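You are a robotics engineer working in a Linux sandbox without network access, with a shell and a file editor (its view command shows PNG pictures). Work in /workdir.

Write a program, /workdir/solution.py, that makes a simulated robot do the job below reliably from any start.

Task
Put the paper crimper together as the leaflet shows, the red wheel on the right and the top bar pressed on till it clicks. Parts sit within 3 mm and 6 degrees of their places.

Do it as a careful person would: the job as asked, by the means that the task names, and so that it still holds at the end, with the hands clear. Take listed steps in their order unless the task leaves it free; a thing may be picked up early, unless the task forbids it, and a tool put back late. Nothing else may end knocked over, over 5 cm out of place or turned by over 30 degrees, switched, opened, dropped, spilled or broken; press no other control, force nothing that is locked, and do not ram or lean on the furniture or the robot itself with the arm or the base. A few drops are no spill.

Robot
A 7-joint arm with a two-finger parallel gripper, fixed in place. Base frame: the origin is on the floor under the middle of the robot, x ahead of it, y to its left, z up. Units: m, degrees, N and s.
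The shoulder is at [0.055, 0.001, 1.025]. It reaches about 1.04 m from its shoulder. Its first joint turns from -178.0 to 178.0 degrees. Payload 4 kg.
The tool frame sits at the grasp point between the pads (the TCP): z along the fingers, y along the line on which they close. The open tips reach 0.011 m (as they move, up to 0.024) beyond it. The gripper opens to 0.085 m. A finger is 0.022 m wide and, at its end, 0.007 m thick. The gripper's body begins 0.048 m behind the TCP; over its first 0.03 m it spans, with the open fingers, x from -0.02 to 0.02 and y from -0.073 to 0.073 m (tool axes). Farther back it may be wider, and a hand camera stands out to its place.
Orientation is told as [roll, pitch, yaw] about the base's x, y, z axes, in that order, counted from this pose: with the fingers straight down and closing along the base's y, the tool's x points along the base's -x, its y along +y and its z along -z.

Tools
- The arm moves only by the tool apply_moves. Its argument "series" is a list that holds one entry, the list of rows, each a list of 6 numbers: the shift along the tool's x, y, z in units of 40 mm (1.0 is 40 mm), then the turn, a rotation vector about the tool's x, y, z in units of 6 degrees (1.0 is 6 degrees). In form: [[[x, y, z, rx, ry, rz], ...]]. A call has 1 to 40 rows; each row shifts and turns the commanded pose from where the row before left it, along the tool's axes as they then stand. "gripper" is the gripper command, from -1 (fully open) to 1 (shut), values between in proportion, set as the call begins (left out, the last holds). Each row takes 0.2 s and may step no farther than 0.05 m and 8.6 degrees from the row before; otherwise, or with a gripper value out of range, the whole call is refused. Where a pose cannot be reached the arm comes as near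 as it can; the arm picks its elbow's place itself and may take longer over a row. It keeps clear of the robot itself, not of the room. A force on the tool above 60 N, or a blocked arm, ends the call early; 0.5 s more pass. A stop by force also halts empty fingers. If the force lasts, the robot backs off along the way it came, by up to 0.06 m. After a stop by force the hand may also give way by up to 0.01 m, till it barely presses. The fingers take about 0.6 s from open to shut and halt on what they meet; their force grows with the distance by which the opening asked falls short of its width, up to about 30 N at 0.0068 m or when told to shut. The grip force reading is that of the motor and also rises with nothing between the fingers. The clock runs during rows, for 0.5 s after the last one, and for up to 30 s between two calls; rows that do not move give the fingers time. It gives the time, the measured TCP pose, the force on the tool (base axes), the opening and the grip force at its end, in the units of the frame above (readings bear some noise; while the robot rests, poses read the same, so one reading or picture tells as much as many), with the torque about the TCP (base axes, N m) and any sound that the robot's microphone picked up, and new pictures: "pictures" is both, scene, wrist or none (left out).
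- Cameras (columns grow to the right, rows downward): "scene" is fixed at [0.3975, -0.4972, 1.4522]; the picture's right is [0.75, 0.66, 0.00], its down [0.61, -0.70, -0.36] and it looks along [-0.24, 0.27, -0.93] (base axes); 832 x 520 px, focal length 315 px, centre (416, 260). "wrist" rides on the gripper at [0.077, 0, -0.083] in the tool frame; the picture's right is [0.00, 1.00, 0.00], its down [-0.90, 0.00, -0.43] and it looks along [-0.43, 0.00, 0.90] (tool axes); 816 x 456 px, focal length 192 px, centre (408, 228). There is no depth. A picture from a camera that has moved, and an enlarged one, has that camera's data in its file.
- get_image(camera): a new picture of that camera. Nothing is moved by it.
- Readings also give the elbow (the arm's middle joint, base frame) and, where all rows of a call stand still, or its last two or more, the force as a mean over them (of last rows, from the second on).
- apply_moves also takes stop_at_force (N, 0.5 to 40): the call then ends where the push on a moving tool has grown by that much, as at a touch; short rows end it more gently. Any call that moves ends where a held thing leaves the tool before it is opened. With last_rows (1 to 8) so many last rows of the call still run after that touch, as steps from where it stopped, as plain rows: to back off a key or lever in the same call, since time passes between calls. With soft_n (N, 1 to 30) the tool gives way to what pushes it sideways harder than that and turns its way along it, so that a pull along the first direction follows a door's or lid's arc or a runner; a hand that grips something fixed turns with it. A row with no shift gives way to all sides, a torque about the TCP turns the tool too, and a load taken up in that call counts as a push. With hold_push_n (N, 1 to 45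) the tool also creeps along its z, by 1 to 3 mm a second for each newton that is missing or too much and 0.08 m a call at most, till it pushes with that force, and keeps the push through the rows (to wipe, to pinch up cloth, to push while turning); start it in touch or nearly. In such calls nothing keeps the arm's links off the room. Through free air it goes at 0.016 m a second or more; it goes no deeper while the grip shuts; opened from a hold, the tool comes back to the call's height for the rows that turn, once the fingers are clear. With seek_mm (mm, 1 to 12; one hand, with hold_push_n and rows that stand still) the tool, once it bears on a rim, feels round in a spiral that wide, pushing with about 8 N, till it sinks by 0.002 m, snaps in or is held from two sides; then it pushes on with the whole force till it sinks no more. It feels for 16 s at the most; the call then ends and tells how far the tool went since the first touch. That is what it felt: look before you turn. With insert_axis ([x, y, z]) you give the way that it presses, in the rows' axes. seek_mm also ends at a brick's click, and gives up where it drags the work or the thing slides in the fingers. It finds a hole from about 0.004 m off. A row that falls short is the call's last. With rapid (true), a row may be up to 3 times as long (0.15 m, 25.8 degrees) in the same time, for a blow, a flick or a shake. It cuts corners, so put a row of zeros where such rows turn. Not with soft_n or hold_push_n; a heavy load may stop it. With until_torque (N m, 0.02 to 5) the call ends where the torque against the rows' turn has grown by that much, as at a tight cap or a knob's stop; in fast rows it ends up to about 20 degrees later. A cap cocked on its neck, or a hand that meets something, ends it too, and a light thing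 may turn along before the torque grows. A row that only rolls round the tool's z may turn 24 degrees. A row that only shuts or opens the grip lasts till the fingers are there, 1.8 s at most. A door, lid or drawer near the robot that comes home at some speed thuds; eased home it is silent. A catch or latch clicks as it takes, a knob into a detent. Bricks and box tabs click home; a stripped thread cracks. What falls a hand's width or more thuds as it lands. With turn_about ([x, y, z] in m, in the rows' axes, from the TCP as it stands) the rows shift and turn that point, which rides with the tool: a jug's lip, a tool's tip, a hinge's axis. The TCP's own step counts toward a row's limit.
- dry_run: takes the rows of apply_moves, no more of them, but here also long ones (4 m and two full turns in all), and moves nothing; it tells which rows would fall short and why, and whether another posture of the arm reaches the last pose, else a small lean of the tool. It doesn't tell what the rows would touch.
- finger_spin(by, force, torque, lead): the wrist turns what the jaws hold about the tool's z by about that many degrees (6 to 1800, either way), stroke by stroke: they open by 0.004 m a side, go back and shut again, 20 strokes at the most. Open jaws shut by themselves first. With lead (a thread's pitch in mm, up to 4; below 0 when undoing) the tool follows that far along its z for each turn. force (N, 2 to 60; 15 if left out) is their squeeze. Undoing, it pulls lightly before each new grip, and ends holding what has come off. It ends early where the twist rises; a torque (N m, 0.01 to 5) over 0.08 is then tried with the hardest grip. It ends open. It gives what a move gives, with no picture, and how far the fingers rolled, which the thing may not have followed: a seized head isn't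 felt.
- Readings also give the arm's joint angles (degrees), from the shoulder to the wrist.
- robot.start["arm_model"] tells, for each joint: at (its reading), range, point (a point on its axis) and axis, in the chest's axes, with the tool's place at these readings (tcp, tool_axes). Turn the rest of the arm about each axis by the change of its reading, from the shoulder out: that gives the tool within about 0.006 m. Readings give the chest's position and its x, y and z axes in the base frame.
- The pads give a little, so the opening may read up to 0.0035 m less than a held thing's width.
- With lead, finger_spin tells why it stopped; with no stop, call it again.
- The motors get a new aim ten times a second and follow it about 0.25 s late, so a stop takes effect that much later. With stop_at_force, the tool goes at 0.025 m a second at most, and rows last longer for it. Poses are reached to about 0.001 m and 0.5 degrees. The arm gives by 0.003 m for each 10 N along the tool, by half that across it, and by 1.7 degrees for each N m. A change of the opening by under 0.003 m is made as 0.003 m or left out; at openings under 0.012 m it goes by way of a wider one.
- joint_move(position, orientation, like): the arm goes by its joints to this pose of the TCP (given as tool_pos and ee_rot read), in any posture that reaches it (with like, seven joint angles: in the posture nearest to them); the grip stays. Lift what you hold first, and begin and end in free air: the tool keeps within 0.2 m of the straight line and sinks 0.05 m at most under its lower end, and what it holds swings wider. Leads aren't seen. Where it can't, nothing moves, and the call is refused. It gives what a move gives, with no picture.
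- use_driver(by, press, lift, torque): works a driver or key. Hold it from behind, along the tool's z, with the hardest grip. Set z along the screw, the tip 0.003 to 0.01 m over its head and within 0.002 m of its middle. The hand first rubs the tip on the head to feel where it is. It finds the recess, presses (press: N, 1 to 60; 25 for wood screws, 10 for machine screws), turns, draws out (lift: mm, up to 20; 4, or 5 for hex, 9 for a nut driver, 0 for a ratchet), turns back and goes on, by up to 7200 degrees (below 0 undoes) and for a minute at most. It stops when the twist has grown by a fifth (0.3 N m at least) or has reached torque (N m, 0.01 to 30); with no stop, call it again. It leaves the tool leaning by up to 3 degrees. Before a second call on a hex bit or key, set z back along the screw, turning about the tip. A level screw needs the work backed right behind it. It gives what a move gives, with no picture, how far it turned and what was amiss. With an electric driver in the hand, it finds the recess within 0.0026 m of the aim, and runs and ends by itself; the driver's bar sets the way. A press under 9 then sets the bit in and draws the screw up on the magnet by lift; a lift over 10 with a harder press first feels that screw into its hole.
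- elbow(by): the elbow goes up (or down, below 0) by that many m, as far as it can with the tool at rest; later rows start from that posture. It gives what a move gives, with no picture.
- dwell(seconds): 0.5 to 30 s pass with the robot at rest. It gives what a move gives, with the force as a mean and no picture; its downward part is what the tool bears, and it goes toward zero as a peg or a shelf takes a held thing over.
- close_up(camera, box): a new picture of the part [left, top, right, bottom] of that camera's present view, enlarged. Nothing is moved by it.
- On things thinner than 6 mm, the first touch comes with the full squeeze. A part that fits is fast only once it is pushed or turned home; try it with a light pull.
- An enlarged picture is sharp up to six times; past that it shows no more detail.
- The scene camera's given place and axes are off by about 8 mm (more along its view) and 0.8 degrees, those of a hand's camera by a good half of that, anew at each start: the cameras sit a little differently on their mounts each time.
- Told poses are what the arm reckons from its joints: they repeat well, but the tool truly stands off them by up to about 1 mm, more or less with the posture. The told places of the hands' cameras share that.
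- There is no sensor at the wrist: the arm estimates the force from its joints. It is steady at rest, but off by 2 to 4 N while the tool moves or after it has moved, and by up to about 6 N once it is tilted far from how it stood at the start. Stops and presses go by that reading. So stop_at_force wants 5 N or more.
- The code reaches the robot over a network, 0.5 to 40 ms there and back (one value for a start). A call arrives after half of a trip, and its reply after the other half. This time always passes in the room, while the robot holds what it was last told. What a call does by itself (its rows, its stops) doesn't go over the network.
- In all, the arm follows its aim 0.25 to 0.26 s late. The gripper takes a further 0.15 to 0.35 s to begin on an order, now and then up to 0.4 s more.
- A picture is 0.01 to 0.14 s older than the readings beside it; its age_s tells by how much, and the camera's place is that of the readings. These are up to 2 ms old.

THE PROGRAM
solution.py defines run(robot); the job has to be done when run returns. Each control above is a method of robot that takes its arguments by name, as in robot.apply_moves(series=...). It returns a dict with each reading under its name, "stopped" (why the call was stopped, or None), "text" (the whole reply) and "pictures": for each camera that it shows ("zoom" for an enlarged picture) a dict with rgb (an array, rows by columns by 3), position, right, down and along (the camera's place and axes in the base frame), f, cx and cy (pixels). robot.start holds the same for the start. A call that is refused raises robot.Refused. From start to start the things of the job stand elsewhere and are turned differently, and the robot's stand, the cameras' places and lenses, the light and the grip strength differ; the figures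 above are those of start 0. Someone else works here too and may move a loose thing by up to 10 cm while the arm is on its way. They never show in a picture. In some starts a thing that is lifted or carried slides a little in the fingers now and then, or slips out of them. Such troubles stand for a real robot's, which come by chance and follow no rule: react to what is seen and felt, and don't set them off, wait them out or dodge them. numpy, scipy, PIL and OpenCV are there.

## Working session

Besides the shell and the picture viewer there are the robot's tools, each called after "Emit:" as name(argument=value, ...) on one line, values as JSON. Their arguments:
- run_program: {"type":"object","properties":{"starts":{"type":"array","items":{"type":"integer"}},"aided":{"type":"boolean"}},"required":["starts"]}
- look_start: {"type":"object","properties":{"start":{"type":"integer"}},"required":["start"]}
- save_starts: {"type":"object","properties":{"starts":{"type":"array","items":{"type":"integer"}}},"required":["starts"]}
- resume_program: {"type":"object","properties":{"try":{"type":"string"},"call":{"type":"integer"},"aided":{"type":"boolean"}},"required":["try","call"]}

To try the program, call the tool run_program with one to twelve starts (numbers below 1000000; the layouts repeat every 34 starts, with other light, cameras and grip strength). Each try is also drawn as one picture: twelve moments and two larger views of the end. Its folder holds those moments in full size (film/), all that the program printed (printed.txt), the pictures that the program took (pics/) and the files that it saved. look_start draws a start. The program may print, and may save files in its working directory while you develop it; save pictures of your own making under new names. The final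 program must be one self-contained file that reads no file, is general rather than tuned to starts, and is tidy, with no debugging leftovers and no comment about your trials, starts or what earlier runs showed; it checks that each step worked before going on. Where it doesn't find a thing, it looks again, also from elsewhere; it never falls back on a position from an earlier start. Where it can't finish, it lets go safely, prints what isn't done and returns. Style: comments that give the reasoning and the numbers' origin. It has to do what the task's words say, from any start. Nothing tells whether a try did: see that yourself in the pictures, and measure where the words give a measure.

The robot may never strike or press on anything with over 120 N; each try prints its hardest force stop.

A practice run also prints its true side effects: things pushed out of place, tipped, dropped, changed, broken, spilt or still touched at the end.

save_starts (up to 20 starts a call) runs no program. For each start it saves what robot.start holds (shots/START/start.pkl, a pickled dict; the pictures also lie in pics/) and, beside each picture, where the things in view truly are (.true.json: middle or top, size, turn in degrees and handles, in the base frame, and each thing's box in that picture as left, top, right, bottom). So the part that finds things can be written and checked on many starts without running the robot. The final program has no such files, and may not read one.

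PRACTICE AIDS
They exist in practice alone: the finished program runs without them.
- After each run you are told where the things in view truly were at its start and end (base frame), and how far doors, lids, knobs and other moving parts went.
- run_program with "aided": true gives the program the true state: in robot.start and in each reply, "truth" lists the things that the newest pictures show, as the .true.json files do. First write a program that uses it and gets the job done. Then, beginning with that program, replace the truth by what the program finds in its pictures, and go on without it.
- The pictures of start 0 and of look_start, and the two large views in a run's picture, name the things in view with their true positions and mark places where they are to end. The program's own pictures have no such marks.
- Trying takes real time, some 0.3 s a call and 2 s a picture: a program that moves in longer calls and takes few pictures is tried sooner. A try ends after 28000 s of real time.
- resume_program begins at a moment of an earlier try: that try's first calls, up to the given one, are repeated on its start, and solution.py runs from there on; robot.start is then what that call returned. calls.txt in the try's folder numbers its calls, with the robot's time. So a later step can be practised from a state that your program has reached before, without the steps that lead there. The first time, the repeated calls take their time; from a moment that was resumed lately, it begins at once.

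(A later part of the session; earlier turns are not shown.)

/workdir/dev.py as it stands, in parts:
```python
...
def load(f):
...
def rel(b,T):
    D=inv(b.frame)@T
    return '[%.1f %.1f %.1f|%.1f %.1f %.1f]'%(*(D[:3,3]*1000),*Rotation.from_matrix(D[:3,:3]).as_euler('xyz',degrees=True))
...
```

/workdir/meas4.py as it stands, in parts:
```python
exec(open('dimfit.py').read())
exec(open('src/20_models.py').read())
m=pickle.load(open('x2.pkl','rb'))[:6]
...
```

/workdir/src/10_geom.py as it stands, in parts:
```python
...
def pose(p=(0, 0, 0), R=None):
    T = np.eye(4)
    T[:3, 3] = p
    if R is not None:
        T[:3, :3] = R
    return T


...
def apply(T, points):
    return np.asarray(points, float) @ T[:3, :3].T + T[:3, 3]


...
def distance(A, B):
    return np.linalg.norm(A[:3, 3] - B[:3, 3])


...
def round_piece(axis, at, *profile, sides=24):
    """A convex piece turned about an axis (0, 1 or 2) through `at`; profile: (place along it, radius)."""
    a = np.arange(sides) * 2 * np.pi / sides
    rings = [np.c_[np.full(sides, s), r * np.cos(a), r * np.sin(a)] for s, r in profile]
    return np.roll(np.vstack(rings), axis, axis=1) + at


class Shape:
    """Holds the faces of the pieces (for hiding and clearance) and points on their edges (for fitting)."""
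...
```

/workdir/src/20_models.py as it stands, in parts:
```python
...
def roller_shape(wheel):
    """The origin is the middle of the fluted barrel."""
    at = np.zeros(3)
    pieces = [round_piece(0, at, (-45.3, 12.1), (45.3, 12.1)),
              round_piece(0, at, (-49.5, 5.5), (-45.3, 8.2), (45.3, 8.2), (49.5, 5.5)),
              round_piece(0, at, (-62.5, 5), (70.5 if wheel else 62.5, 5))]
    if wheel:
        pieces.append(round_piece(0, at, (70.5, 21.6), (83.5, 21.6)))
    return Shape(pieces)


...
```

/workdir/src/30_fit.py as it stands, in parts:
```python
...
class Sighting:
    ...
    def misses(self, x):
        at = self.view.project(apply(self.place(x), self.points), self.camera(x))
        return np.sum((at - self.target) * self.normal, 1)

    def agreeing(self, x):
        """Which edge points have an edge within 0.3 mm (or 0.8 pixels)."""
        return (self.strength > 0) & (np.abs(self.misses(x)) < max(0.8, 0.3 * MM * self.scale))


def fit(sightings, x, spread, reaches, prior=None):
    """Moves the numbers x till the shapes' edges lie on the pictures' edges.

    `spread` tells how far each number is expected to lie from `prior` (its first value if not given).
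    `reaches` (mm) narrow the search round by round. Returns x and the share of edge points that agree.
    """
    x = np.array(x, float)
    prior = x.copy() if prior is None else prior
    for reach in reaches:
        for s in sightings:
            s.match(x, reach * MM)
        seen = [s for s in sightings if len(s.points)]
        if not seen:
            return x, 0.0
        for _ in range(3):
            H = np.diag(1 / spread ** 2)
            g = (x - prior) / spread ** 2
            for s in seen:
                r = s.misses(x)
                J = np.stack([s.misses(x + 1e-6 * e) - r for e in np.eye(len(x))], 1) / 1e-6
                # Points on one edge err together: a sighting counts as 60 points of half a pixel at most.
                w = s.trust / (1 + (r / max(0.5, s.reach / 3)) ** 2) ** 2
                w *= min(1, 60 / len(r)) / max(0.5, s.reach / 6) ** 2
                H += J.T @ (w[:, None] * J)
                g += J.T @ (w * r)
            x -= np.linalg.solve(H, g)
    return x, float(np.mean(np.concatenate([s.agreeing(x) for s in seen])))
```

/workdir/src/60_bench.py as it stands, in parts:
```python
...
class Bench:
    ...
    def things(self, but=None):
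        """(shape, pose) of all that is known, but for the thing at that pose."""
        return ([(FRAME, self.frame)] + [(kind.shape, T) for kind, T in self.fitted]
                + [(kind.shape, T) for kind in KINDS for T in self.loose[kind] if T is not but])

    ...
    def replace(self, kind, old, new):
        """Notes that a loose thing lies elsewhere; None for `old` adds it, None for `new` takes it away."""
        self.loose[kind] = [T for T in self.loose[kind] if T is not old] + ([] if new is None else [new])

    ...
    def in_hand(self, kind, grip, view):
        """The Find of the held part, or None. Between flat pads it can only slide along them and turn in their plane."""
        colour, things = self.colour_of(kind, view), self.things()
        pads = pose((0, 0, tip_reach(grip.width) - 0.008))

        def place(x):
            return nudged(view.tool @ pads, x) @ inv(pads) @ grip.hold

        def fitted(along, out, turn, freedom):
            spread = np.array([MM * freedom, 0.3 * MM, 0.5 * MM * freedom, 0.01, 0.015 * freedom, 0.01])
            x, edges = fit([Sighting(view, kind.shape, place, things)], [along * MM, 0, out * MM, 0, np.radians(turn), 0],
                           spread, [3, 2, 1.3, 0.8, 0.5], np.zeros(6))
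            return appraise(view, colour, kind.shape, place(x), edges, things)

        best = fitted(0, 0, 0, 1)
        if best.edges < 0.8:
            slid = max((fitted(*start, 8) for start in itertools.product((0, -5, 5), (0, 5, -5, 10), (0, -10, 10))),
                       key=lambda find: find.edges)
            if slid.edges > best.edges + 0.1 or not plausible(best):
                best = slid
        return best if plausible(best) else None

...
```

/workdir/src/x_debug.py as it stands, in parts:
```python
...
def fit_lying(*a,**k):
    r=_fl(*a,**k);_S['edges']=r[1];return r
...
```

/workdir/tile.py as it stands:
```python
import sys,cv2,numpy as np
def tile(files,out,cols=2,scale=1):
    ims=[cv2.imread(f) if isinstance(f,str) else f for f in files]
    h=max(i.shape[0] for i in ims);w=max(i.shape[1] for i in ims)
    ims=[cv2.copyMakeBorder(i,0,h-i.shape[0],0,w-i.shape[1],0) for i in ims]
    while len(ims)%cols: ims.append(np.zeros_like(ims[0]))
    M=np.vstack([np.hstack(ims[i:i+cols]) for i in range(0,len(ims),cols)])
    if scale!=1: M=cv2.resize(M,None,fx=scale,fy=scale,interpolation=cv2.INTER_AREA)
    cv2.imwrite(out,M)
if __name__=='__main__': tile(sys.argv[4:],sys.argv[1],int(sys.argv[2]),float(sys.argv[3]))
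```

View /workdir/v/a.png

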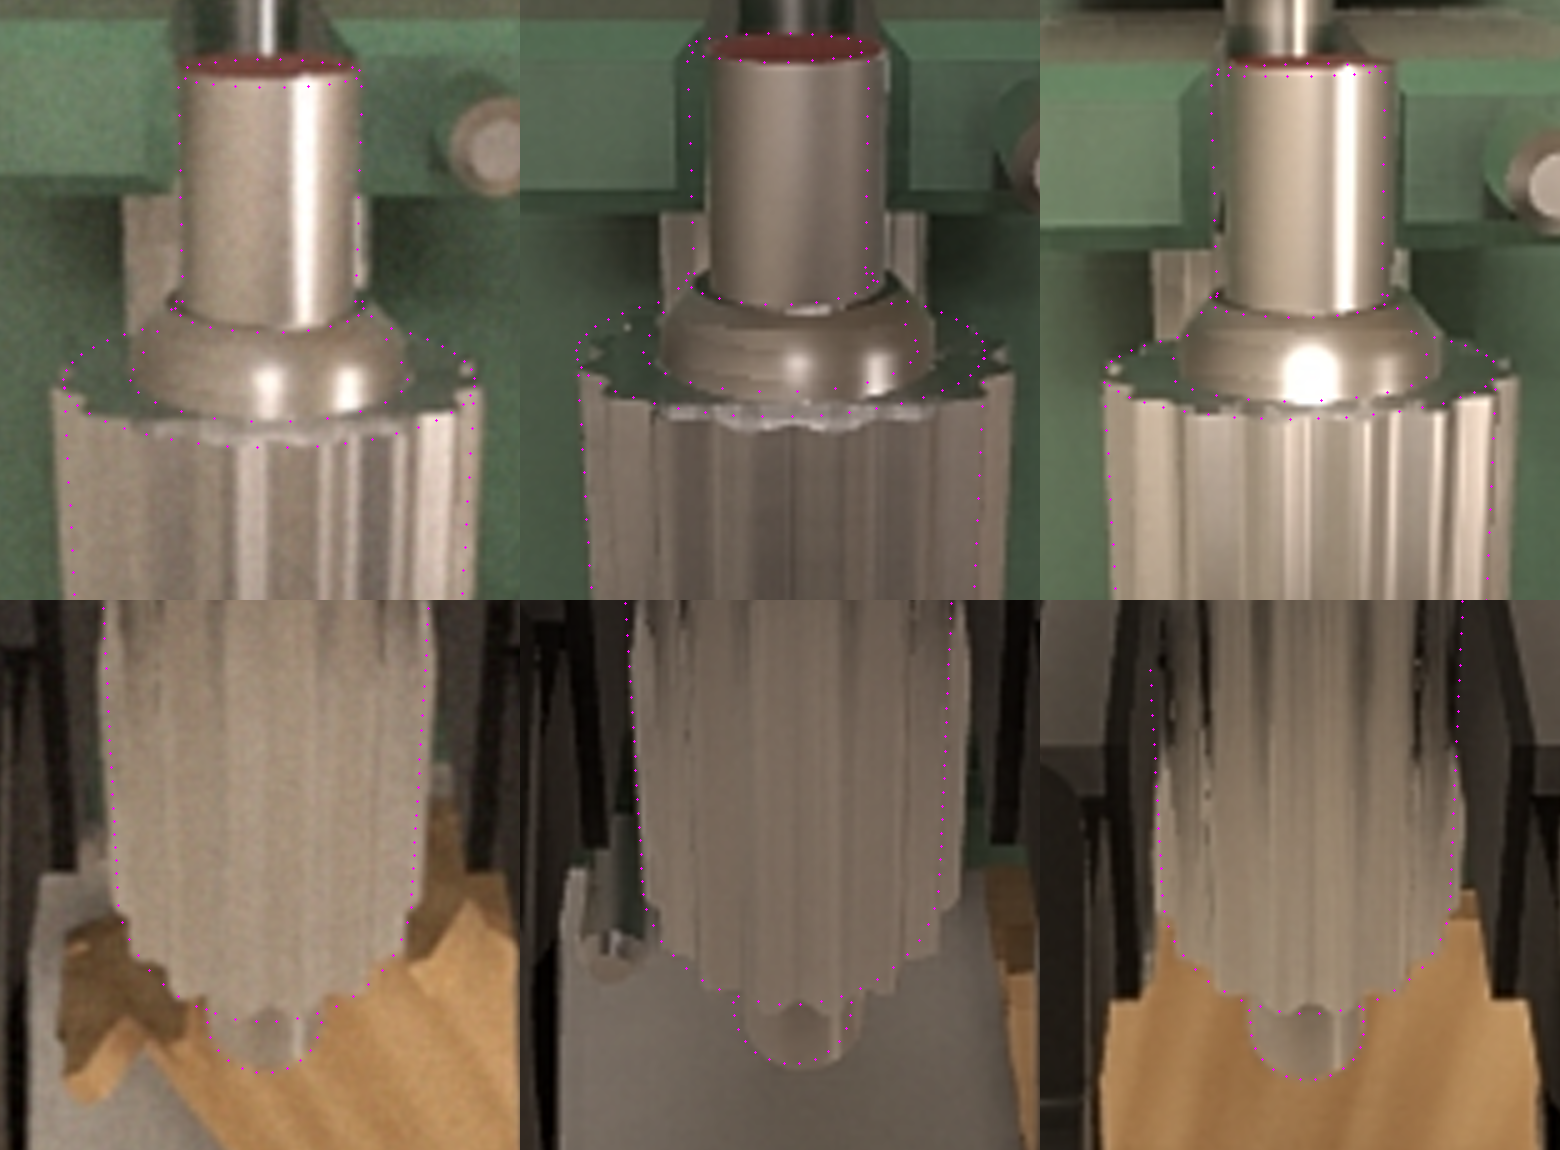

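```bash
cd /workdir; cat > t8.py <<'E'
from dev import *
items=[]
for f in sorted(glob.glob('runs/012_*/k*_hold.pkl')+glob.glob('runs/012_*/k*_refind.pkl')+glob.glob('runs/012_*/k*_seated.pkl')):
    d=load(f);k=d['kind']
    if 'roller' not in k.name: continue
    v=d['v'][0];b=d['bench']
    T=v.tool@d['grip'].hold if 'grip' in d else d['T']
    tr=[np.array(t['centre']) for t in d['truth'] if t['name'][:5]==k.name[:5]]
    c=apply(T,(0.0105 if k is RED_ROLLER else 0,0,0))
    if tr and np.linalg.norm(tr[0]-c)<0.002:
        items.append((f,k,v,b,T,[x for x in b.things() if not(x[0] is k.shape)]))
print(len(items))
def build(D,wheel):
    at=np.zeros(3);L,R,cl,cr,ce,ae=D['L'],D['R'],D['cl'],D['cr'],D['ce'],D['ae']
    p=[round_piece(0,at,(-L,R),(L,R)),round_piece(0,at,(-cl,ce),(-L-D['m'],cr-D['dm']),(-L,cr),(L,cr),(L+D['m'],cr-D['dm']),(cl,ce)),round_piece(0,at,(-ae,5),(D['w0'] if wheel else ae,5))]
    if wheel:p.append(round_piece(0,at,(D['w0'],D['wr']),(D['w1'],D['wr'])))
    return Shape(p)
def score(D):
    S={RED_ROLLER:build(D,True),PLAIN_ROLLER:build(D,False)};e=[]
    for f,k,v,b,T,bl in items:
        e.append(fit_lying([v],S[k],T,[1.5,0.8,0.5],bl,slide=0.001,spin=0.5,sink=0.4*MM,tilt=0.3)[1])
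    return np.mean(e)
D=dict(L=45.3,R=12.8,cl=49.5,cr=8.0,ce=5.5,ae=62.5,w0=70.5,w1=83.5,wr=21.6,m=2.1,dm=0.9)
for k,vals in dict(R=[12.1,12.5,12.7,12.9,13.1],L=[44.7,45,45.3,45.6],cr=[7.6,7.9,8.2],cl=[49,49.5,50],ce=[5.2,5.5,6,6.4],ae=[62,62.5,63],wr=[21.2,21.6,22,22.4],w0=[70,70.5,71],w1=[83,83.5,84,84.5]).items():
    s=[score(dict(D,**{k:x})) for x in vals];D[k]=vals[int(np.argmax(s))];print(k,vals,np.round(s,3),flush=True)
print(D)
E
OMP_NUM_THREADS=1 python t8.py
```

```text
30
R [12.1, 12.5, 12.7, 12.9, 13.1] [0.539 0.63  0.668 0.623 0.511]
L [44.7, 45, 45.3, 45.6] [0.675 0.68  0.668 0.651]
cr [7.6, 7.9, 8.2] [0.676 0.678 0.684]
cl [49, 49.5, 50] [0.685 0.684 0.68 ]
ce [5.2, 5.5, 6, 6.4] [0.693 0.685 0.688 0.688]
ae [62, 62.5, 63] [0.666 0.693 0.674]
wr [21.2, 21.6, 22, 22.4] [0.684 0.693 0.693 0.659]
w0 [70, 70.5, 71] [0.665 0.693 0.68 ]
w1 [83, 83.5, 84, 84.5] [0.677 0.693 0.659 0.659]
{'L': 45, 'R': 12.7, 'cl': 49, 'cr': 8.2, 'ce': 5.2, 'ae': 62.5, 'w0': 70.5, 'w1': 83.5, 'wr': 21.6, 'm': 2.1, 'dm': 0.9}
```

```bash
cd /workdir; python - <<'E'
s=open('src/20_models.py').read()
s=s.replace('''    """The origin is the middle of the fluted barrel."""''','''    """The origin is the middle of the barrel, whose flutes stand a little proud of the 24 mm that the pads feel."""''')
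s=s.replace('''round_piece(0, at, (-45.3, 12.1), (45.3, 12.1)),''','''round_piece(0, at, (-45, 12.7), (45, 12.7)),''')
s=s.replace('''(-49.5, 5.5), (-45.3, 8.2), (45.3, 8.2), (49.5, 5.5)),''','''(-49.2, 5.3), (-47.1, 7.3), (-45, 8.2), (45, 8.2), (47.1, 7.3), (49.2, 5.3)),''')
s=s.replace("(70.5, 21.6), (83.5, 21.6)","(70.5, 21.8), (83.5, 21.8)")
open('src/20_models.py','w').write(s)
s=open('src/60_bench.py').read()
s=s.replace("MM * freedom, 0.3 * MM, 0.5 * MM * freedom","MM * freedom, MM, 0.7 * MM * freedom")
open('src/60_bench.py','w').write(s)
E
cat > t9.py <<'E'
from dev import *
_ap=appraise;F=[]
def appraise(*a):
    f=_ap(*a);F.append(f);return f
import dev;dev.appraise=appraise
for f in sorted(sum([glob.glob(p+'/k*_hold.pkl') for p in sys.argv[2:]],[])):
    d=load(f);k=d['kind']
    if sys.argv[1] not in k.name: continue
    v=d['v'][0];b=d['bench'];F.clear();t=time.time();r=b.in_hand(k,d['grip'],v)
    tr=[np.array(t['centre']) for t in d['truth'] or [] if t['name'][:4]==k.name[:4]]
    def err(x):
        c=apply(x.pose,(k.shape.corners.min(0)+k.shape.corners.max(0))/2)
        return min([np.linalg.norm(c-t) for t in tr]+[9])*1000
    far=[x.edges for x in F if err(x)>2.5]
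    print(f[5:],k.name[:5],f'nom e{F[0].edges:.2f} c{F[0].colour:.2f} err {err(F[0]):.1f}','| got',r and f'e{r.edges:.2f} c{r.colour:.2f} err {err(r):.1f}','| wrong max',round(max(far+[0]),2),f'{time.time()-t:.1f}s')
E
OMP_NUM_THREADS=1 python t9.py "" runs/012_start*
```

```text
012_start0/k05_hold.pkl red-w nom e0.80 c0.77 err 1.0 | got e0.80 c0.77 err 1.0 | wrong max 0 0.1s
012_start0/k06_hold.pkl red-w nom e0.78 c0.79 err 1.6 | got e0.78 c0.79 err 1.6 | wrong max 0.51 1.9s
012_start0/k10_hold.pkl plain nom e0.72 c0.70 err 0.9 | got e0.72 c0.70 err 0.9 | wrong max 0.59 1.9s
012_start0/k11_hold.pkl plain nom e0.73 c0.71 err 1.2 | got e0.73 c0.71 err 1.2 | wrong max 0.68 1.9s
012_start0/k12_hold.pkl plain nom e0.36 c0.74 err 7.3 | got e0.68 c0.75 err 1.6 | wrong max 0.58 1.8s
012_start0/k13_hold.pkl plain nom e0.28 c0.65 err 6.4 | got e0.51 c0.72 err 3.9 | wrong max 0.51 1.8s
012_start0/k14_hold.pkl plain nom e0.36 c0.81 err 11.7 | got e0.55 c0.86 err 9.5 | wrong max 0.55 1.7s
012_start0/k15_hold.pkl plain nom e0.38 c0.75 err 10.6 | got e0.60 c0.82 err 8.7 | wrong max 0.6 1.6s
012_start0/k16_hold.pkl plain nom e0.34 c0.83 err 11.2 | got e0.63 c0.87 err 11.7 | wrong max 0.63 1.8s
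012_start0/k17_hold.pkl plain nom e0.59 c0.84 err 9.2 | got e0.80 c0.89 err 2.4 | wrong max 0.63 1.8s
012_start0/k18_hold.pkl plain nom e0.52 c0.81 err 9.4 | got e0.75 c0.88 err 2.2 | wrong max 0.64 1.8s
012_start0/k19_hold.pkl plain nom e0.49 c0.88 err 0.4 | got e0.88 c0.89 err 2.2 | wrong max 0.67 1.9s
012_start0/k29_hold.pkl beari nom e0.82 c0.94 err 0.7 | got e0.82 c0.94 err 0.7 | wrong max 0 0.1s
012_start0/k30_hold.pkl beari nom e0.73 c0.96 err 1.4 | got e0.84 c0.97 err 2.0 | wrong max 0.76 2.0s
012_start2/k05_hold.pkl red-w nom e0.60 c0.91 err 1.9 | got e0.60 c0.91 err 1.9 | wrong max 0.57 2.0s
012_start2/k06_hold.pkl red-w nom e0.63 c0.89 err 2.1 | got e0.63 c0.89 err 2.1 | wrong max 0.61 2.0s
012_start2/k10_hold.pkl plain nom e0.68 c0.70 err 1.8 | got e0.68 c0.70 err 1.8 | wrong max 0.67 2.0s
012_start2/k11_hold.pkl plain nom e0.69 c0.78 err 1.0 | got e0.69 c0.78 err 1.0 | wrong max 0.67 2.1s
012_start2/k15_hold.pkl beari nom e0.78 c0.95 err 1.2 | got e0.78 c0.95 err 1.2 | wrong max 0.69 2.1s
012_start2/k16_hold.pkl beari nom e0.76 c0.96 err 0.8 | got e0.76 c0.96 err 0.8 | wrong max 0.69 2.1s
012_start2/k20_hold.pkl beari nom e0.72 c0.95 err 1.0 | got e0.88 c0.96 err 2.1 | wrong max 0.81 2.2s
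012_start2/k21_hold.pkl beari nom e0.85 c0.95 err 1.9 | got e0.85 c0.95 err 1.9 | wrong max 0 0.1s
012_start2/k25_hold.pkl feed  nom e0.88 c0.92 err 3.2 | got e0.88 c0.92 err 3.2 | wrong max 0.88 0.1s
012_start2/k26_hold.pkl feed  nom e0.86 c0.92 err 2.7 | got e0.86 c0.92 err 2.7 | wrong max 0.86 0.1s
012_start2/k30_hold.pkl top b nom e0.89 c0.96 err 1.9 | got e0.89 c0.96 err 1.9 | wrong max 0 0.1s
012_start2/k31_hold.pkl top b nom e0.86 c0.97 err 1.9 | got e0.86 c0.97 err 1.9 | wrong max 0 0.1s
012_start7/k05_hold.pkl red-w nom e0.77 c0.78 err 0.4 | got e0.77 c0.78 err 0.4 | wrong max 0.61 2.0s
012_start7/k06_hold.pkl red-w nom e0.79 c0.80 err 0.9 | got e0.79 c0.80 err 0.9 | wrong max 0.56 2.0s
012_start7/k14_hold.pkl plain nom e0.70 c0.68 err 1.2 | got e0.70 c0.68 err 1.2 | wrong max 0.68 2.1s
012_start7/k15_hold.pkl plain nom e0.67 c0.73 err 5.7 | got e0.67 c0.73 err 5.7 | wrong max 0.68 2.1s
012_start7/k16_hold.pkl plain nom e0.28 c0.86 err 5.5 | got e0.71 c0.83 err 4.4 | wrong max 0.71 2.1s
012_start7/k17_hold.pkl plain nom e0.61 c0.79 err 1.0 | got e0.61 c0.79 err 1.0 | wrong max 0.62 1.9s
012_start7/k21_hold.pkl beari nom e0.72 c0.94 err 1.2 | got e0.72 c0.94 err 1.2 | wrong max 0.71 2.1s
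012_start7/k22_hold.pkl beari nom e0.80 c0.96 err 1.2 | got e0.80 c0.96 err 1.2 | wrong max 0 0.1s
012_start7/k26_hold.pkl beari nom e0.72 c0.93 err 1.8 | got e0.72 c0.93 err 1.8 | wrong max 0.64 2.2s
012_start7/k27_hold.pkl beari nom e0.80 c0.96 err 1.5 | got e0.80 c0.96 err 1.5 | wrong max 0.62 2.2s
012_start7/k35_hold.pkl feed  nom e0.45 c0.85 err 5.1 | got e0.88 c0.95 err 1.5 | wrong max 0.56 2.7s
012_start7/k36_hold.pkl feed  nom e0.86 c0.94 err 1.2 | got e0.86 c0.94 err 1.2 | wrong max 0 0.1s
012_start7/k40_hold.pkl top b nom e0.81 c0.94 err 0.7 | got e0.81 c0.94 err 0.7 | wrong max 0 0.1s
012_start7/k41_hold.pkl top b nom e0.83 c0.96 err 0.8 | got e0.83 c0.96 err 0.8 | wrong max 0 0.1s
```

```bash
cd /workdir; cat > t10.py <<'E'
from dev import *
import dev
_ap=appraise;F=[]
def appraise(*a):
    f=_ap(*a);F.append(f);return f
dev.appraise=appraise
for f in sys.argv[1:]:
    d=load(f);k=d['kind']
    v=d['v'][0];b=d['bench'];F.clear();r=b.in_hand(k,d['grip'],v)
    tr=[np.array(t['centre']) for t in d['truth'] or [] if t['name'][:4]==k.name[:4]]
    print(f,'truth',rel(b,pose(tr[0]))[:20],'nom',rel(b,F[0].pose),round(F[0].edges,2));seen=[]
    for x in sorted(F,key=lambda x:-x.edges):
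        if all(distance(x.pose,y)>0.001 for y in seen) and len(seen)<5: seen.append(x.pose);print('    ',rel(b,x.pose),round(x.edges,2),round(x.colour,2))
E
OMP_NUM_THREADS=1 python t10.py runs/012_start0/k1[1346]_hold.pkl runs/012_start7/k1[456]_hold.pkl runs/012_start2/k10_hold.pkl; python tile.py v/a.jpg 2 1 runs/012_start0/d1[34]_hold.jpg runs/012_start0/d2[14]_refind.jpg runs/012_start7/d09_refind.jpg runs/012_start0/d01_stock.jpg
```

```text
runs/012_start0/k11_hold.pkl truth [-0.7 0.1 101.8|0.0  nom [0.1 -0.7 101.7|-0.4 -0.5 0.0] 0.73
     [0.1 -0.7 101.7|-0.4 -0.5 0.0] 0.73 0.71
     [1.8 -0.7 102.2|-0.1 -1.3 0.1] 0.68 0.7
     [0.1 -0.7 103.1|-0.0 1.0 0.1] 0.65 0.7
     [4.3 -0.7 103.0|0.0 0.7 0.0] 0.64 0.71
     [-1.3 -0.7 101.6|-0.2 -1.9 0.0] 0.6 0.71
runs/012_start0/k13_hold.pkl truth [4.9 0.1 110.8|0.0 0 nom [-1.1 -0.2 113.0|0.0 0.3 -179.7] 0.28
     [2.9 0.3 114.1|0.4 17.0 -179.1] 0.51 0.72
     [2.8 0.7 103.3|0.1 9.7 179.7] 0.49 0.66
     [-7.1 0.7 101.0|0.1 11.5 179.8] 0.48 0.65
     [-2.0 0.8 102.6|0.1 9.7 179.7] 0.46 0.65
     [-1.1 0.8 103.3|0.2 14.9 -179.9] 0.45 0.67
runs/012_start0/k14_hold.pkl truth [12.0 0.1 100.8|0.0  nom [0.4 1.7 101.0|0.2 0.3 179.3] 0.36
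     [3.0 1.1 97.7|0.3 11.4 179.3] 0.55 0.86
     [2.7 1.2 95.8|0.3 6.0 179.7] 0.54 0.85
     [-3.0 1.3 95.8|0.3 8.4 179.7] 0.53 0.81
     [1.0 1.3 97.0|0.4 10.3 179.8] 0.52 0.84
     [6.0 1.2 95.8|0.3 5.6 179.6] 0.52 0.86
runs/012_start0/k16_hold.pkl truth [10.6 0.1 100.8|0.0  nom [-0.6 0.8 101.3|0.3 -0.2 179.6] 0.34
     [2.2 0.2 92.6|0.5 12.0 -179.9] 0.63 0.87
     [2.2 0.7 96.4|0.4 7.7 179.6] 0.6 0.87
     [-0.0 0.7 96.4|0.4 7.8 179.6] 0.58 0.86
     [2.0 0.2 90.2|0.5 8.2 -179.9] 0.58 0.87
     [4.7 0.5 98.4|0.3 11.3 179.2] 0.55 0.88
runs/012_start7/k14_hold.pkl truth [0.2 -1.6 112.1|0.0  nom [0.9 -0.6 112.5|-0.2 -0.1 -179.8] 0.7
     [0.9 -0.6 112.5|-0.2 -0.1 -179.8] 0.71 0.68
     [5.7 -0.6 113.4|0.0 -2.0 -179.9] 0.68 0.68
     [4.0 -0.6 113.2|0.1 -1.1 -179.9] 0.65 0.68
     [-0.5 -0.6 113.3|0.1 -1.2 -179.9] 0.62 0.67
     [-4.6 -0.7 112.7|-0.1 0.4 -179.8] 0.56 0.66
runs/012_start7/k15_hold.pkl truth [-5.5 -0.2 97.1|0.0  nom [-0.0 0.4 98.6|0.1 -1.8 -179.9] 0.67
     [-4.3 0.4 97.1|-0.3 -0.8 -180.0] 0.73 0.73
     [-0.6 0.4 97.8|-0.2 -2.4 -179.9] 0.68 0.73
     [-5.6 0.4 97.8|-0.2 -1.9 -179.9] 0.66 0.72
     [1.6 0.3 97.3|-0.2 -1.0 -179.8] 0.58 0.74
     [5.2 0.4 97.5|-0.2 -1.8 -179.9] 0.57 0.74
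runs/012_start7/k16_hold.pkl truth [-5.5 -1.6 111.1|0.0 nom [-0.6 -0.9 113.6|-0.0 -0.4 179.6] 0.28
     [-6.4 -0.5 106.9|-0.1 -19.8 180.0] 0.71 0.83
     [-7.0 -0.4 104.6|-0.0 -15.7 179.8] 0.51 0.85
     [5.4 -0.5 101.3|-0.2 -16.1 -179.8] 0.5 0.88
     [-5.7 -0.3 102.0|-0.0 -10.6 179.6] 0.46 0.88
     [1.0 -0.8 107.2|0.0 -14.7 179.4] 0.44 0.86
runs/012_start2/k10_hold.pkl truth [0.6 -0.1 114.3|0.0  nom [0.1 -0.6 112.7|0.2 0.2 0.4] 0.68
     [0.1 -0.6 112.7|0.2 0.2 0.4] 0.68 0.7
     [3.5 -0.6 113.5|0.1 1.7 0.3] 0.67 0.7
     [1.4 -0.6 113.1|0.1 0.6 0.3] 0.65 0.7
     [5.1 -0.6 113.7|0.1 2.8 0.3] 0.6 0.7
     [-0.8 -0.1 108.6|0.1 3.7 0.7] 0.58 0.69
```

View /workdir/v/a.jpg

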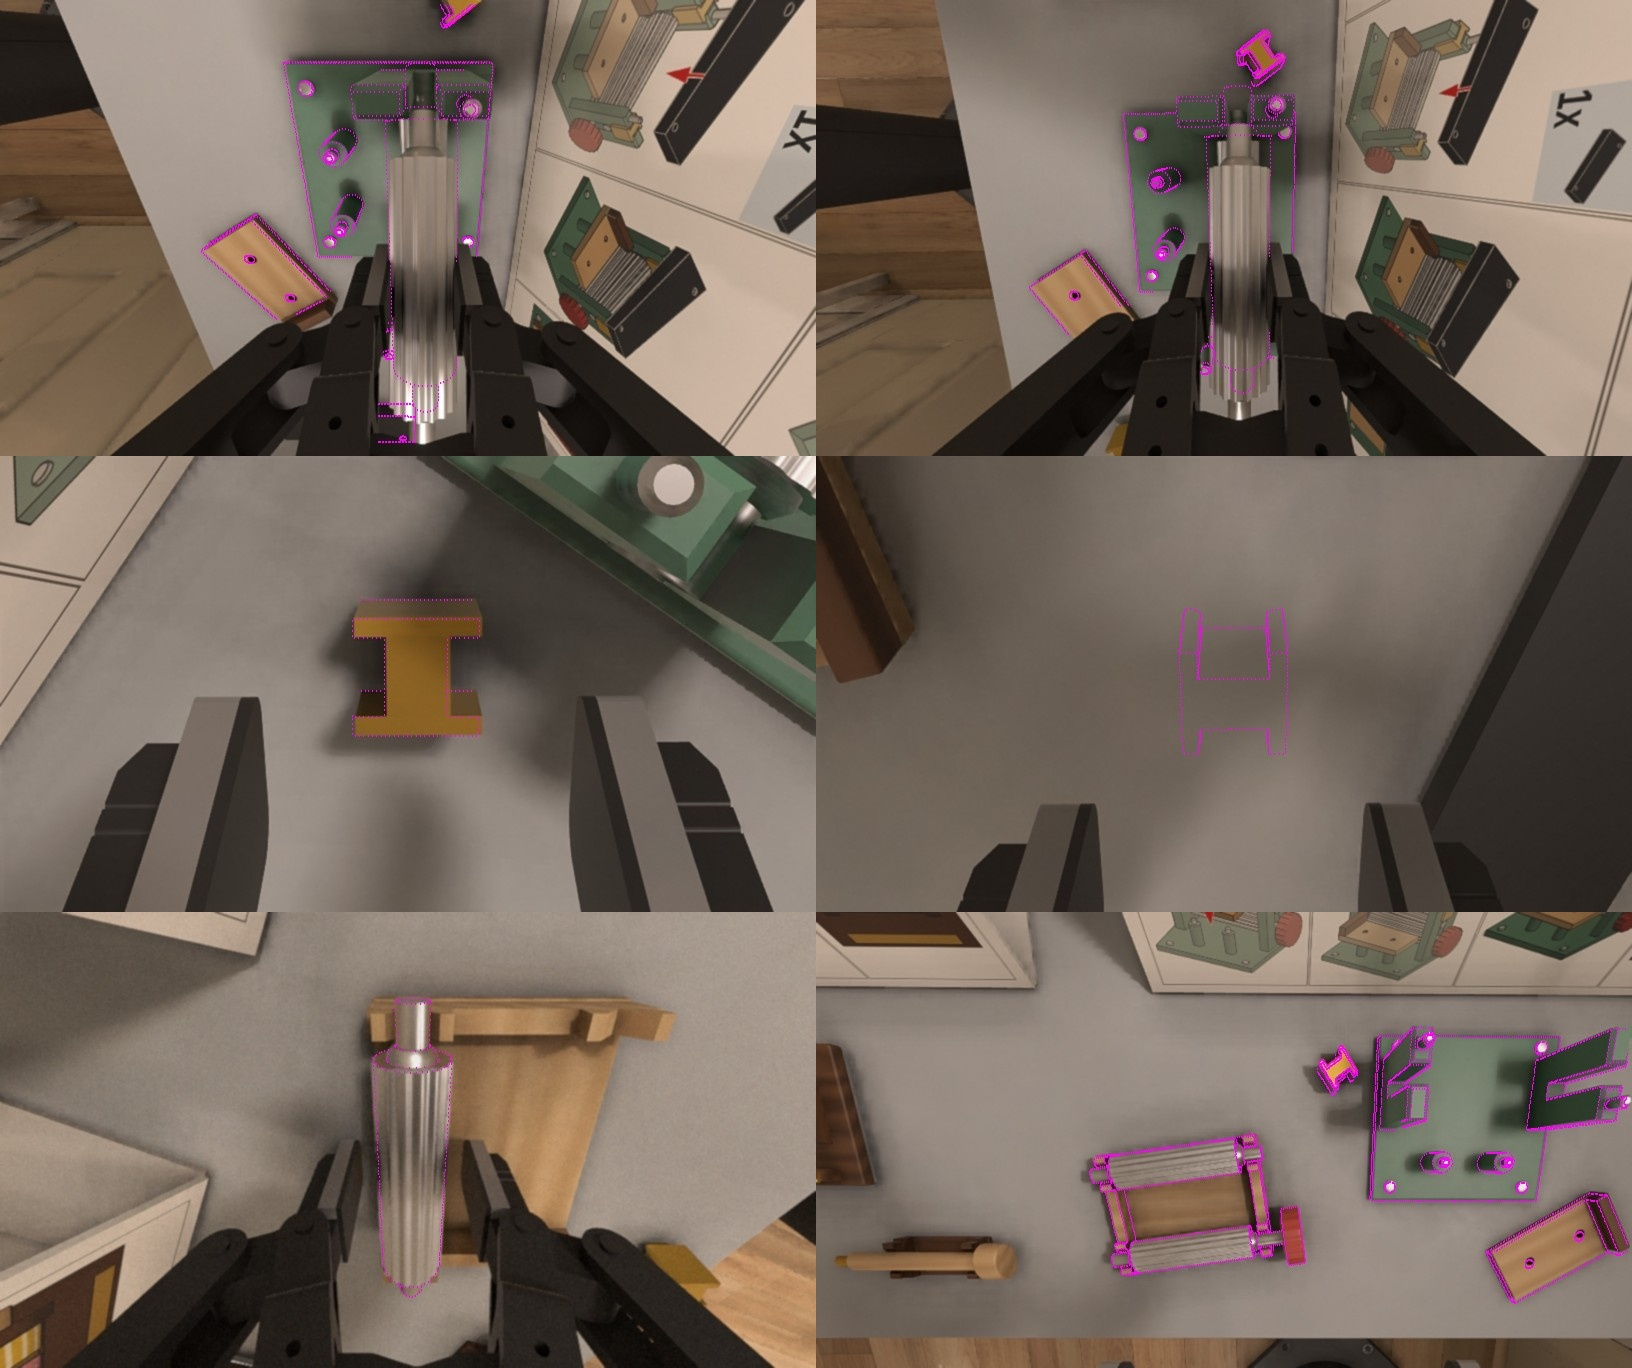

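```bash
cd /workdir; python - <<'E'
s=open('src/30_fit.py').read()
a=s.index('    def agreeing(self, x):'); b=s.index('def fit(sightings')
s=s[:a]+'''    def share(self, x):
        """The share of edge points that have an edge within 0.3 mm (or 0.8 pixels).

        A long shape's sides fit as well when it is shifted along them, so the edges across count as much as they.
        """
        agree = (self.strength > 0) & (np.abs(self.misses(x)) < max(0.8, 0.3 * MM * self.scale))
        twice = (self.normal @ (1, 1j)) ** 2
        across = (twice * twice.mean().conjugate()).real < 0
        return (agree[across].mean() + agree[~across].mean()) / 2 if 8 < across.sum() < len(across) else agree.mean()


'''+s[b:]
s=s.replace("return x, float(np.mean(np.concatenate([s.agreeing(x) for s in seen])))","return x, float(np.average([s.share(x) for s in seen], weights=[len(s.points) for s in seen]))")
open('src/30_fit.py','w').write(s)
s=open('src/60_bench.py').read()
s=s.replace("itertools.product((0, -5, 5), (0, 5, -5, 10), (0, -10, 10))","itertools.product((0, -5, 5), (0, 5, -5, 10), (0, -10, 10, -20, 20, -30, 30))")
open('src/60_bench.py','w').write(s)
E
OMP_NUM_THREADS=1 python t10.py runs/012_start0/k1[1346]_hold.pkl runs/012_start7/k1[456]_hold.pkl runs/012_start2/k10_hold.pkl | grep -v "^     .* 0\.[0-4][0-9]* 0"
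```

```text
runs/012_start0/k11_hold.pkl truth [-0.7 0.1 101.8|0.0  nom [0.1 -0.7 101.7|-0.4 -0.5 0.0] 0.71
     [0.1 -0.7 101.7|-0.4 -0.5 0.0] 0.71 0.71
     [1.8 -0.7 102.2|-0.1 -1.3 0.1] 0.62 0.7
     [0.1 -0.7 103.1|-0.0 1.0 0.1] 0.62 0.7
     [4.3 -0.7 103.0|0.0 0.7 0.0] 0.59 0.71
     [6.1 -0.7 103.3|-0.0 1.8 0.1] 0.55 0.71
runs/012_start0/k13_hold.pkl truth [4.9 0.1 110.8|0.0 0 nom [-1.1 -0.2 113.0|0.0 0.3 -179.7] 0.24
     [5.0 0.8 109.7|0.2 24.9 -179.8] 0.69 0.72
     [-7.1 0.7 101.0|0.1 11.5 179.8] 0.53 0.65
     [-2.5 1.0 104.4|0.4 23.5 -179.5] 0.51 0.69
runs/012_start0/k14_hold.pkl truth [12.0 0.1 100.8|0.0  nom [0.4 1.7 101.0|0.2 0.3 179.3] 0.33
     [2.4 1.2 84.8|0.4 15.9 179.8] 0.58 0.86
     [2.2 1.3 83.7|0.4 17.8 179.7] 0.54 0.86
     [3.0 1.1 97.7|0.3 11.4 179.3] 0.5 0.86
runs/012_start0/k16_hold.pkl truth [10.6 0.1 100.8|0.0  nom [-0.6 0.8 101.3|0.3 -0.2 179.6] 0.33
     [2.2 0.2 92.6|0.5 12.0 -179.9] 0.56 0.87
     [7.2 -0.1 93.9|0.4 15.1 179.7] 0.54 0.88
     [4.2 0.4 87.8|0.4 23.8 179.3] 0.52 0.88
     [2.2 0.7 96.4|0.4 7.7 179.6] 0.52 0.87
     [-5.5 0.6 96.1|0.3 2.1 179.9] 0.51 0.81
runs/012_start7/k14_hold.pkl truth [0.2 -1.6 112.1|0.0  nom [0.9 -0.6 112.5|-0.2 -0.1 -179.8] 0.66
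     [0.9 -0.6 112.5|-0.2 -0.1 -179.8] 0.67 0.68
     [5.7 -0.6 113.4|0.0 -2.0 -179.9] 0.62 0.68
     [4.0 -0.6 113.2|0.1 -1.1 -179.9] 0.59 0.68
     [-0.5 -0.6 113.3|0.1 -1.2 -179.9] 0.56 0.67
     [0.9 -0.4 114.5|0.0 -3.6 179.8] 0.54 0.66
runs/012_start7/k15_hold.pkl truth [-5.5 -0.2 97.1|0.0  nom [-0.0 0.4 98.6|0.1 -1.8 -179.9] 0.61
     [-4.3 0.4 97.1|-0.3 -0.8 -180.0] 0.67 0.73
     [-0.6 0.4 97.8|-0.2 -2.4 -179.9] 0.62 0.73
     [-5.6 0.4 97.8|-0.2 -1.9 -179.9] 0.58 0.72
     [6.1 1.0 93.4|-0.4 -11.3 -179.2] 0.57 0.73
     [-4.7 0.3 103.2|-0.2 -9.8 -179.8] 0.55 0.66
runs/012_start7/k16_hold.pkl truth [-5.5 -1.6 111.1|0.0 nom [-0.6 -0.9 113.6|-0.0 -0.4 179.6] 0.26
     [-6.4 -0.5 106.9|-0.1 -19.8 180.0] 0.69 0.83
     [-6.2 -0.7 109.1|-0.3 -23.0 -179.7] 0.65 0.81
     [-5.0 -1.0 112.4|-0.2 -21.9 180.0] 0.59 0.8
     [-3.3 -0.5 105.9|-0.2 -21.6 180.0] 0.56 0.84
     [-4.7 -1.0 113.7|-0.1 -22.7 179.7] 0.56 0.79
runs/012_start2/k10_hold.pkl truth [0.6 -0.1 114.3|0.0  nom [0.1 -0.6 112.7|0.2 0.2 0.4] 0.64
     [3.5 -0.6 113.5|0.1 1.7 0.3] 0.64 0.7
     [1.4 -0.6 113.1|0.1 0.6 0.3] 0.59 0.7
     [-0.8 -0.1 108.6|0.1 3.7 0.7] 0.57 0.69
     [-0.1 -0.6 114.7|0.1 4.0 0.4] 0.57 0.67
```

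```bash
cd /workdir; cut -c1-250 runs/012_start0/log.txt | awk '/^\[20[4-9]s|^\[2[1-4][0-9]s/' | grep -v seated; ls runs/012_start0/d3[2-7]*; python tile.py v/a.jpg 2 1 runs/012_start0/d3[2-5]*.jpg
```

```text
[204s c54]   move False [-56.3 0.7 99.9|0.2 0.1 -90.2] gap 18.7 F [-1.1, -0.6, 0.9] j [-42  59  16  49 -14  73   9] stopped in row 11: the force on the tool changed by as much  
[204s c54] PUT [-55.5 0.2 63.1|0.0 -0.0 179.9] short 0.2
[205s c54]   move None [-56.3 0.7 99.8|0.2 0.1 -90.2] gap 26.8 F [-1.0, -0.5, -0.1] j [-42  59  16  49 -14  73   9]  
[207s c54]   move True [-56.1 0.4 139.6|0.2 0.2 -90.3] gap 26.8 F [0.9, 0.3, -1.6] j [-42  57  16  46 -14  78   9]  
[207s c55] ASIDE bearing block [-96.6 16.0 0.2|0.0 -0.0 -145.1]
[207s c55] TAKE bearing block [-96.6 16.0 0.2|0.0 -0.0 -145.1] cost 39 pitch 20 w 0.02 gap 0.036
[211s c55]   move True [-102.3 12.2 95.1|0.0 20.1 -145.1] gap 35.6 F [-0.1, -0.4, 1.1] j [-19  57  36  65 -15  54 -54]  
[211s c55] refind bearing block e1.00 c0.77 s1.00 [-95.8 16.0 1.3|0.0 0.0 -144.9] d32
[213s c55]   move True [-102.4 11.5 66.0|0.0 20.1 -145.1] gap 35.6 F [0.5, -0.2, 1.6] j [-19  59  36  66 -16  51 -54]  
[215s c55]   move True [-102.2 12.6 36.5|-0.1 20.1 -145.1] gap 35.6 F [-0.9, 1.6, 1.3] j [-20  62  35  67 -16  48 -54]  
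[215s c56] refind bearing block e1.00 c0.79 s1.00 [-95.9 15.8 1.1|0.0 0.0 -144.7] d33
[216s c56]   move None [-102.2 12.6 36.3|0.0 20.1 -144.6] gap 20.0 F [-0.3, 0.8, 0.8] j [-20  62  35  67 -16  48 -54]  
[218s c56]   move False [-102.6 12.2 96.7|-0.2 20.1 -144.7] gap 0.0 F [0.5, -0.7, -1.4] j [-19  57  36  65 -15  54 -54] stopped in row 7: the held thing left the tool; the commande 
[218s c56] SETBACK the part was not lifted
[218s c56]   move None [-102.6 12.3 96.8|-0.1 20.1 -144.6] gap 0.0 F [0.3, -0.6, -1.1] j [-19  57  36  65 -15  54 -54]  
[220s c56]   move True [-102.5 12.0 140.5|-0.1 20.1 -144.7] gap 0.0 F [1.0, 1.2, -1.4] j [-19  54  37  62 -14  59 -53]  
[223s c56]   move True [-130.5 -109.6 260.5|-0.1 10.0 -90.1] gap 85.1 F [0.9, -1.5, -1.0] j [-28  28  20  80 -10  64   3]  
[227s c56]   move True [130.2 -110.6 260.3|-0.1 9.9 -90.1] gap 85.1 F [1.3, 1.0, 0.5] j [-58  34  19  70 -16  70  33]  
[227s c63] stock rolle[-208.9 -81.3 -0.2|0.0 0.0 -171.9] feed [87.0 -115.6 -0.7|0.0 -0.0 -148.3] beari[-104.6 14.3 10.0|90.0 0.0 45.3] top b[272.9 -76.6 0.1|0.0 -0.0 -92.1] ['d34', 'd35'] {90: 63, -90: 201, 0: 447}
[227s c63] ASIDE bearing block [-104.6 14.3 10.0|90.0 0.0 45.3]
[227s c63] SETBACK there is no way to take the bearing block
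[235s c63]   move True [130.2 -110.6 260.5|-0.1 9.9 -90.1] gap 85.1 F [1.3, 1.0, 0.5] j [-58  34  19  70 -16  70  33]  
[238s c63]   move True [-130.0 -110.5 260.3|-0.1 10.0 -90.1] gap 85.1 F [1.6, -0.8, -0.3] j [-28  28  19  80 -10  64   3]  
[242s c63]   move True [129.7 -110.2 260.3|-0.1 9.9 -90.1] gap 85.1 F [1.1, -0.9, -0.6] j [-58  34  18  70 -16  70  33]  
[242s c71] stock rolle[-208.9 -81.2 -0.2|0.0 0.0 -171.9] feed [87.0 -115.6 -0.6|0.0 -0.0 -148.2] beari[-107.5 16.5 9.5|40.7 90.0 0.0] top b[272.8 -76.8 0.1|0.0 -0.0 -92.1] ['d36', 'd37'] {90: 63, -90: 201, 0: 447}
[242s c71] ASIDE bearing block [-107.5 16.5 9.5|40.7 90.0 0.0]
[242s c72] SETBACK there is no way to take the bearing block
runs/012_start0/d32_refind.jpg
runs/012_start0/d33_refind.jpg
runs/012_start0/d34_stock.jpg
runs/012_start0/d35_stock.jpg
runs/012_start0/d36_stock.jpg
runs/012_start0/d37_stock.jpg
```

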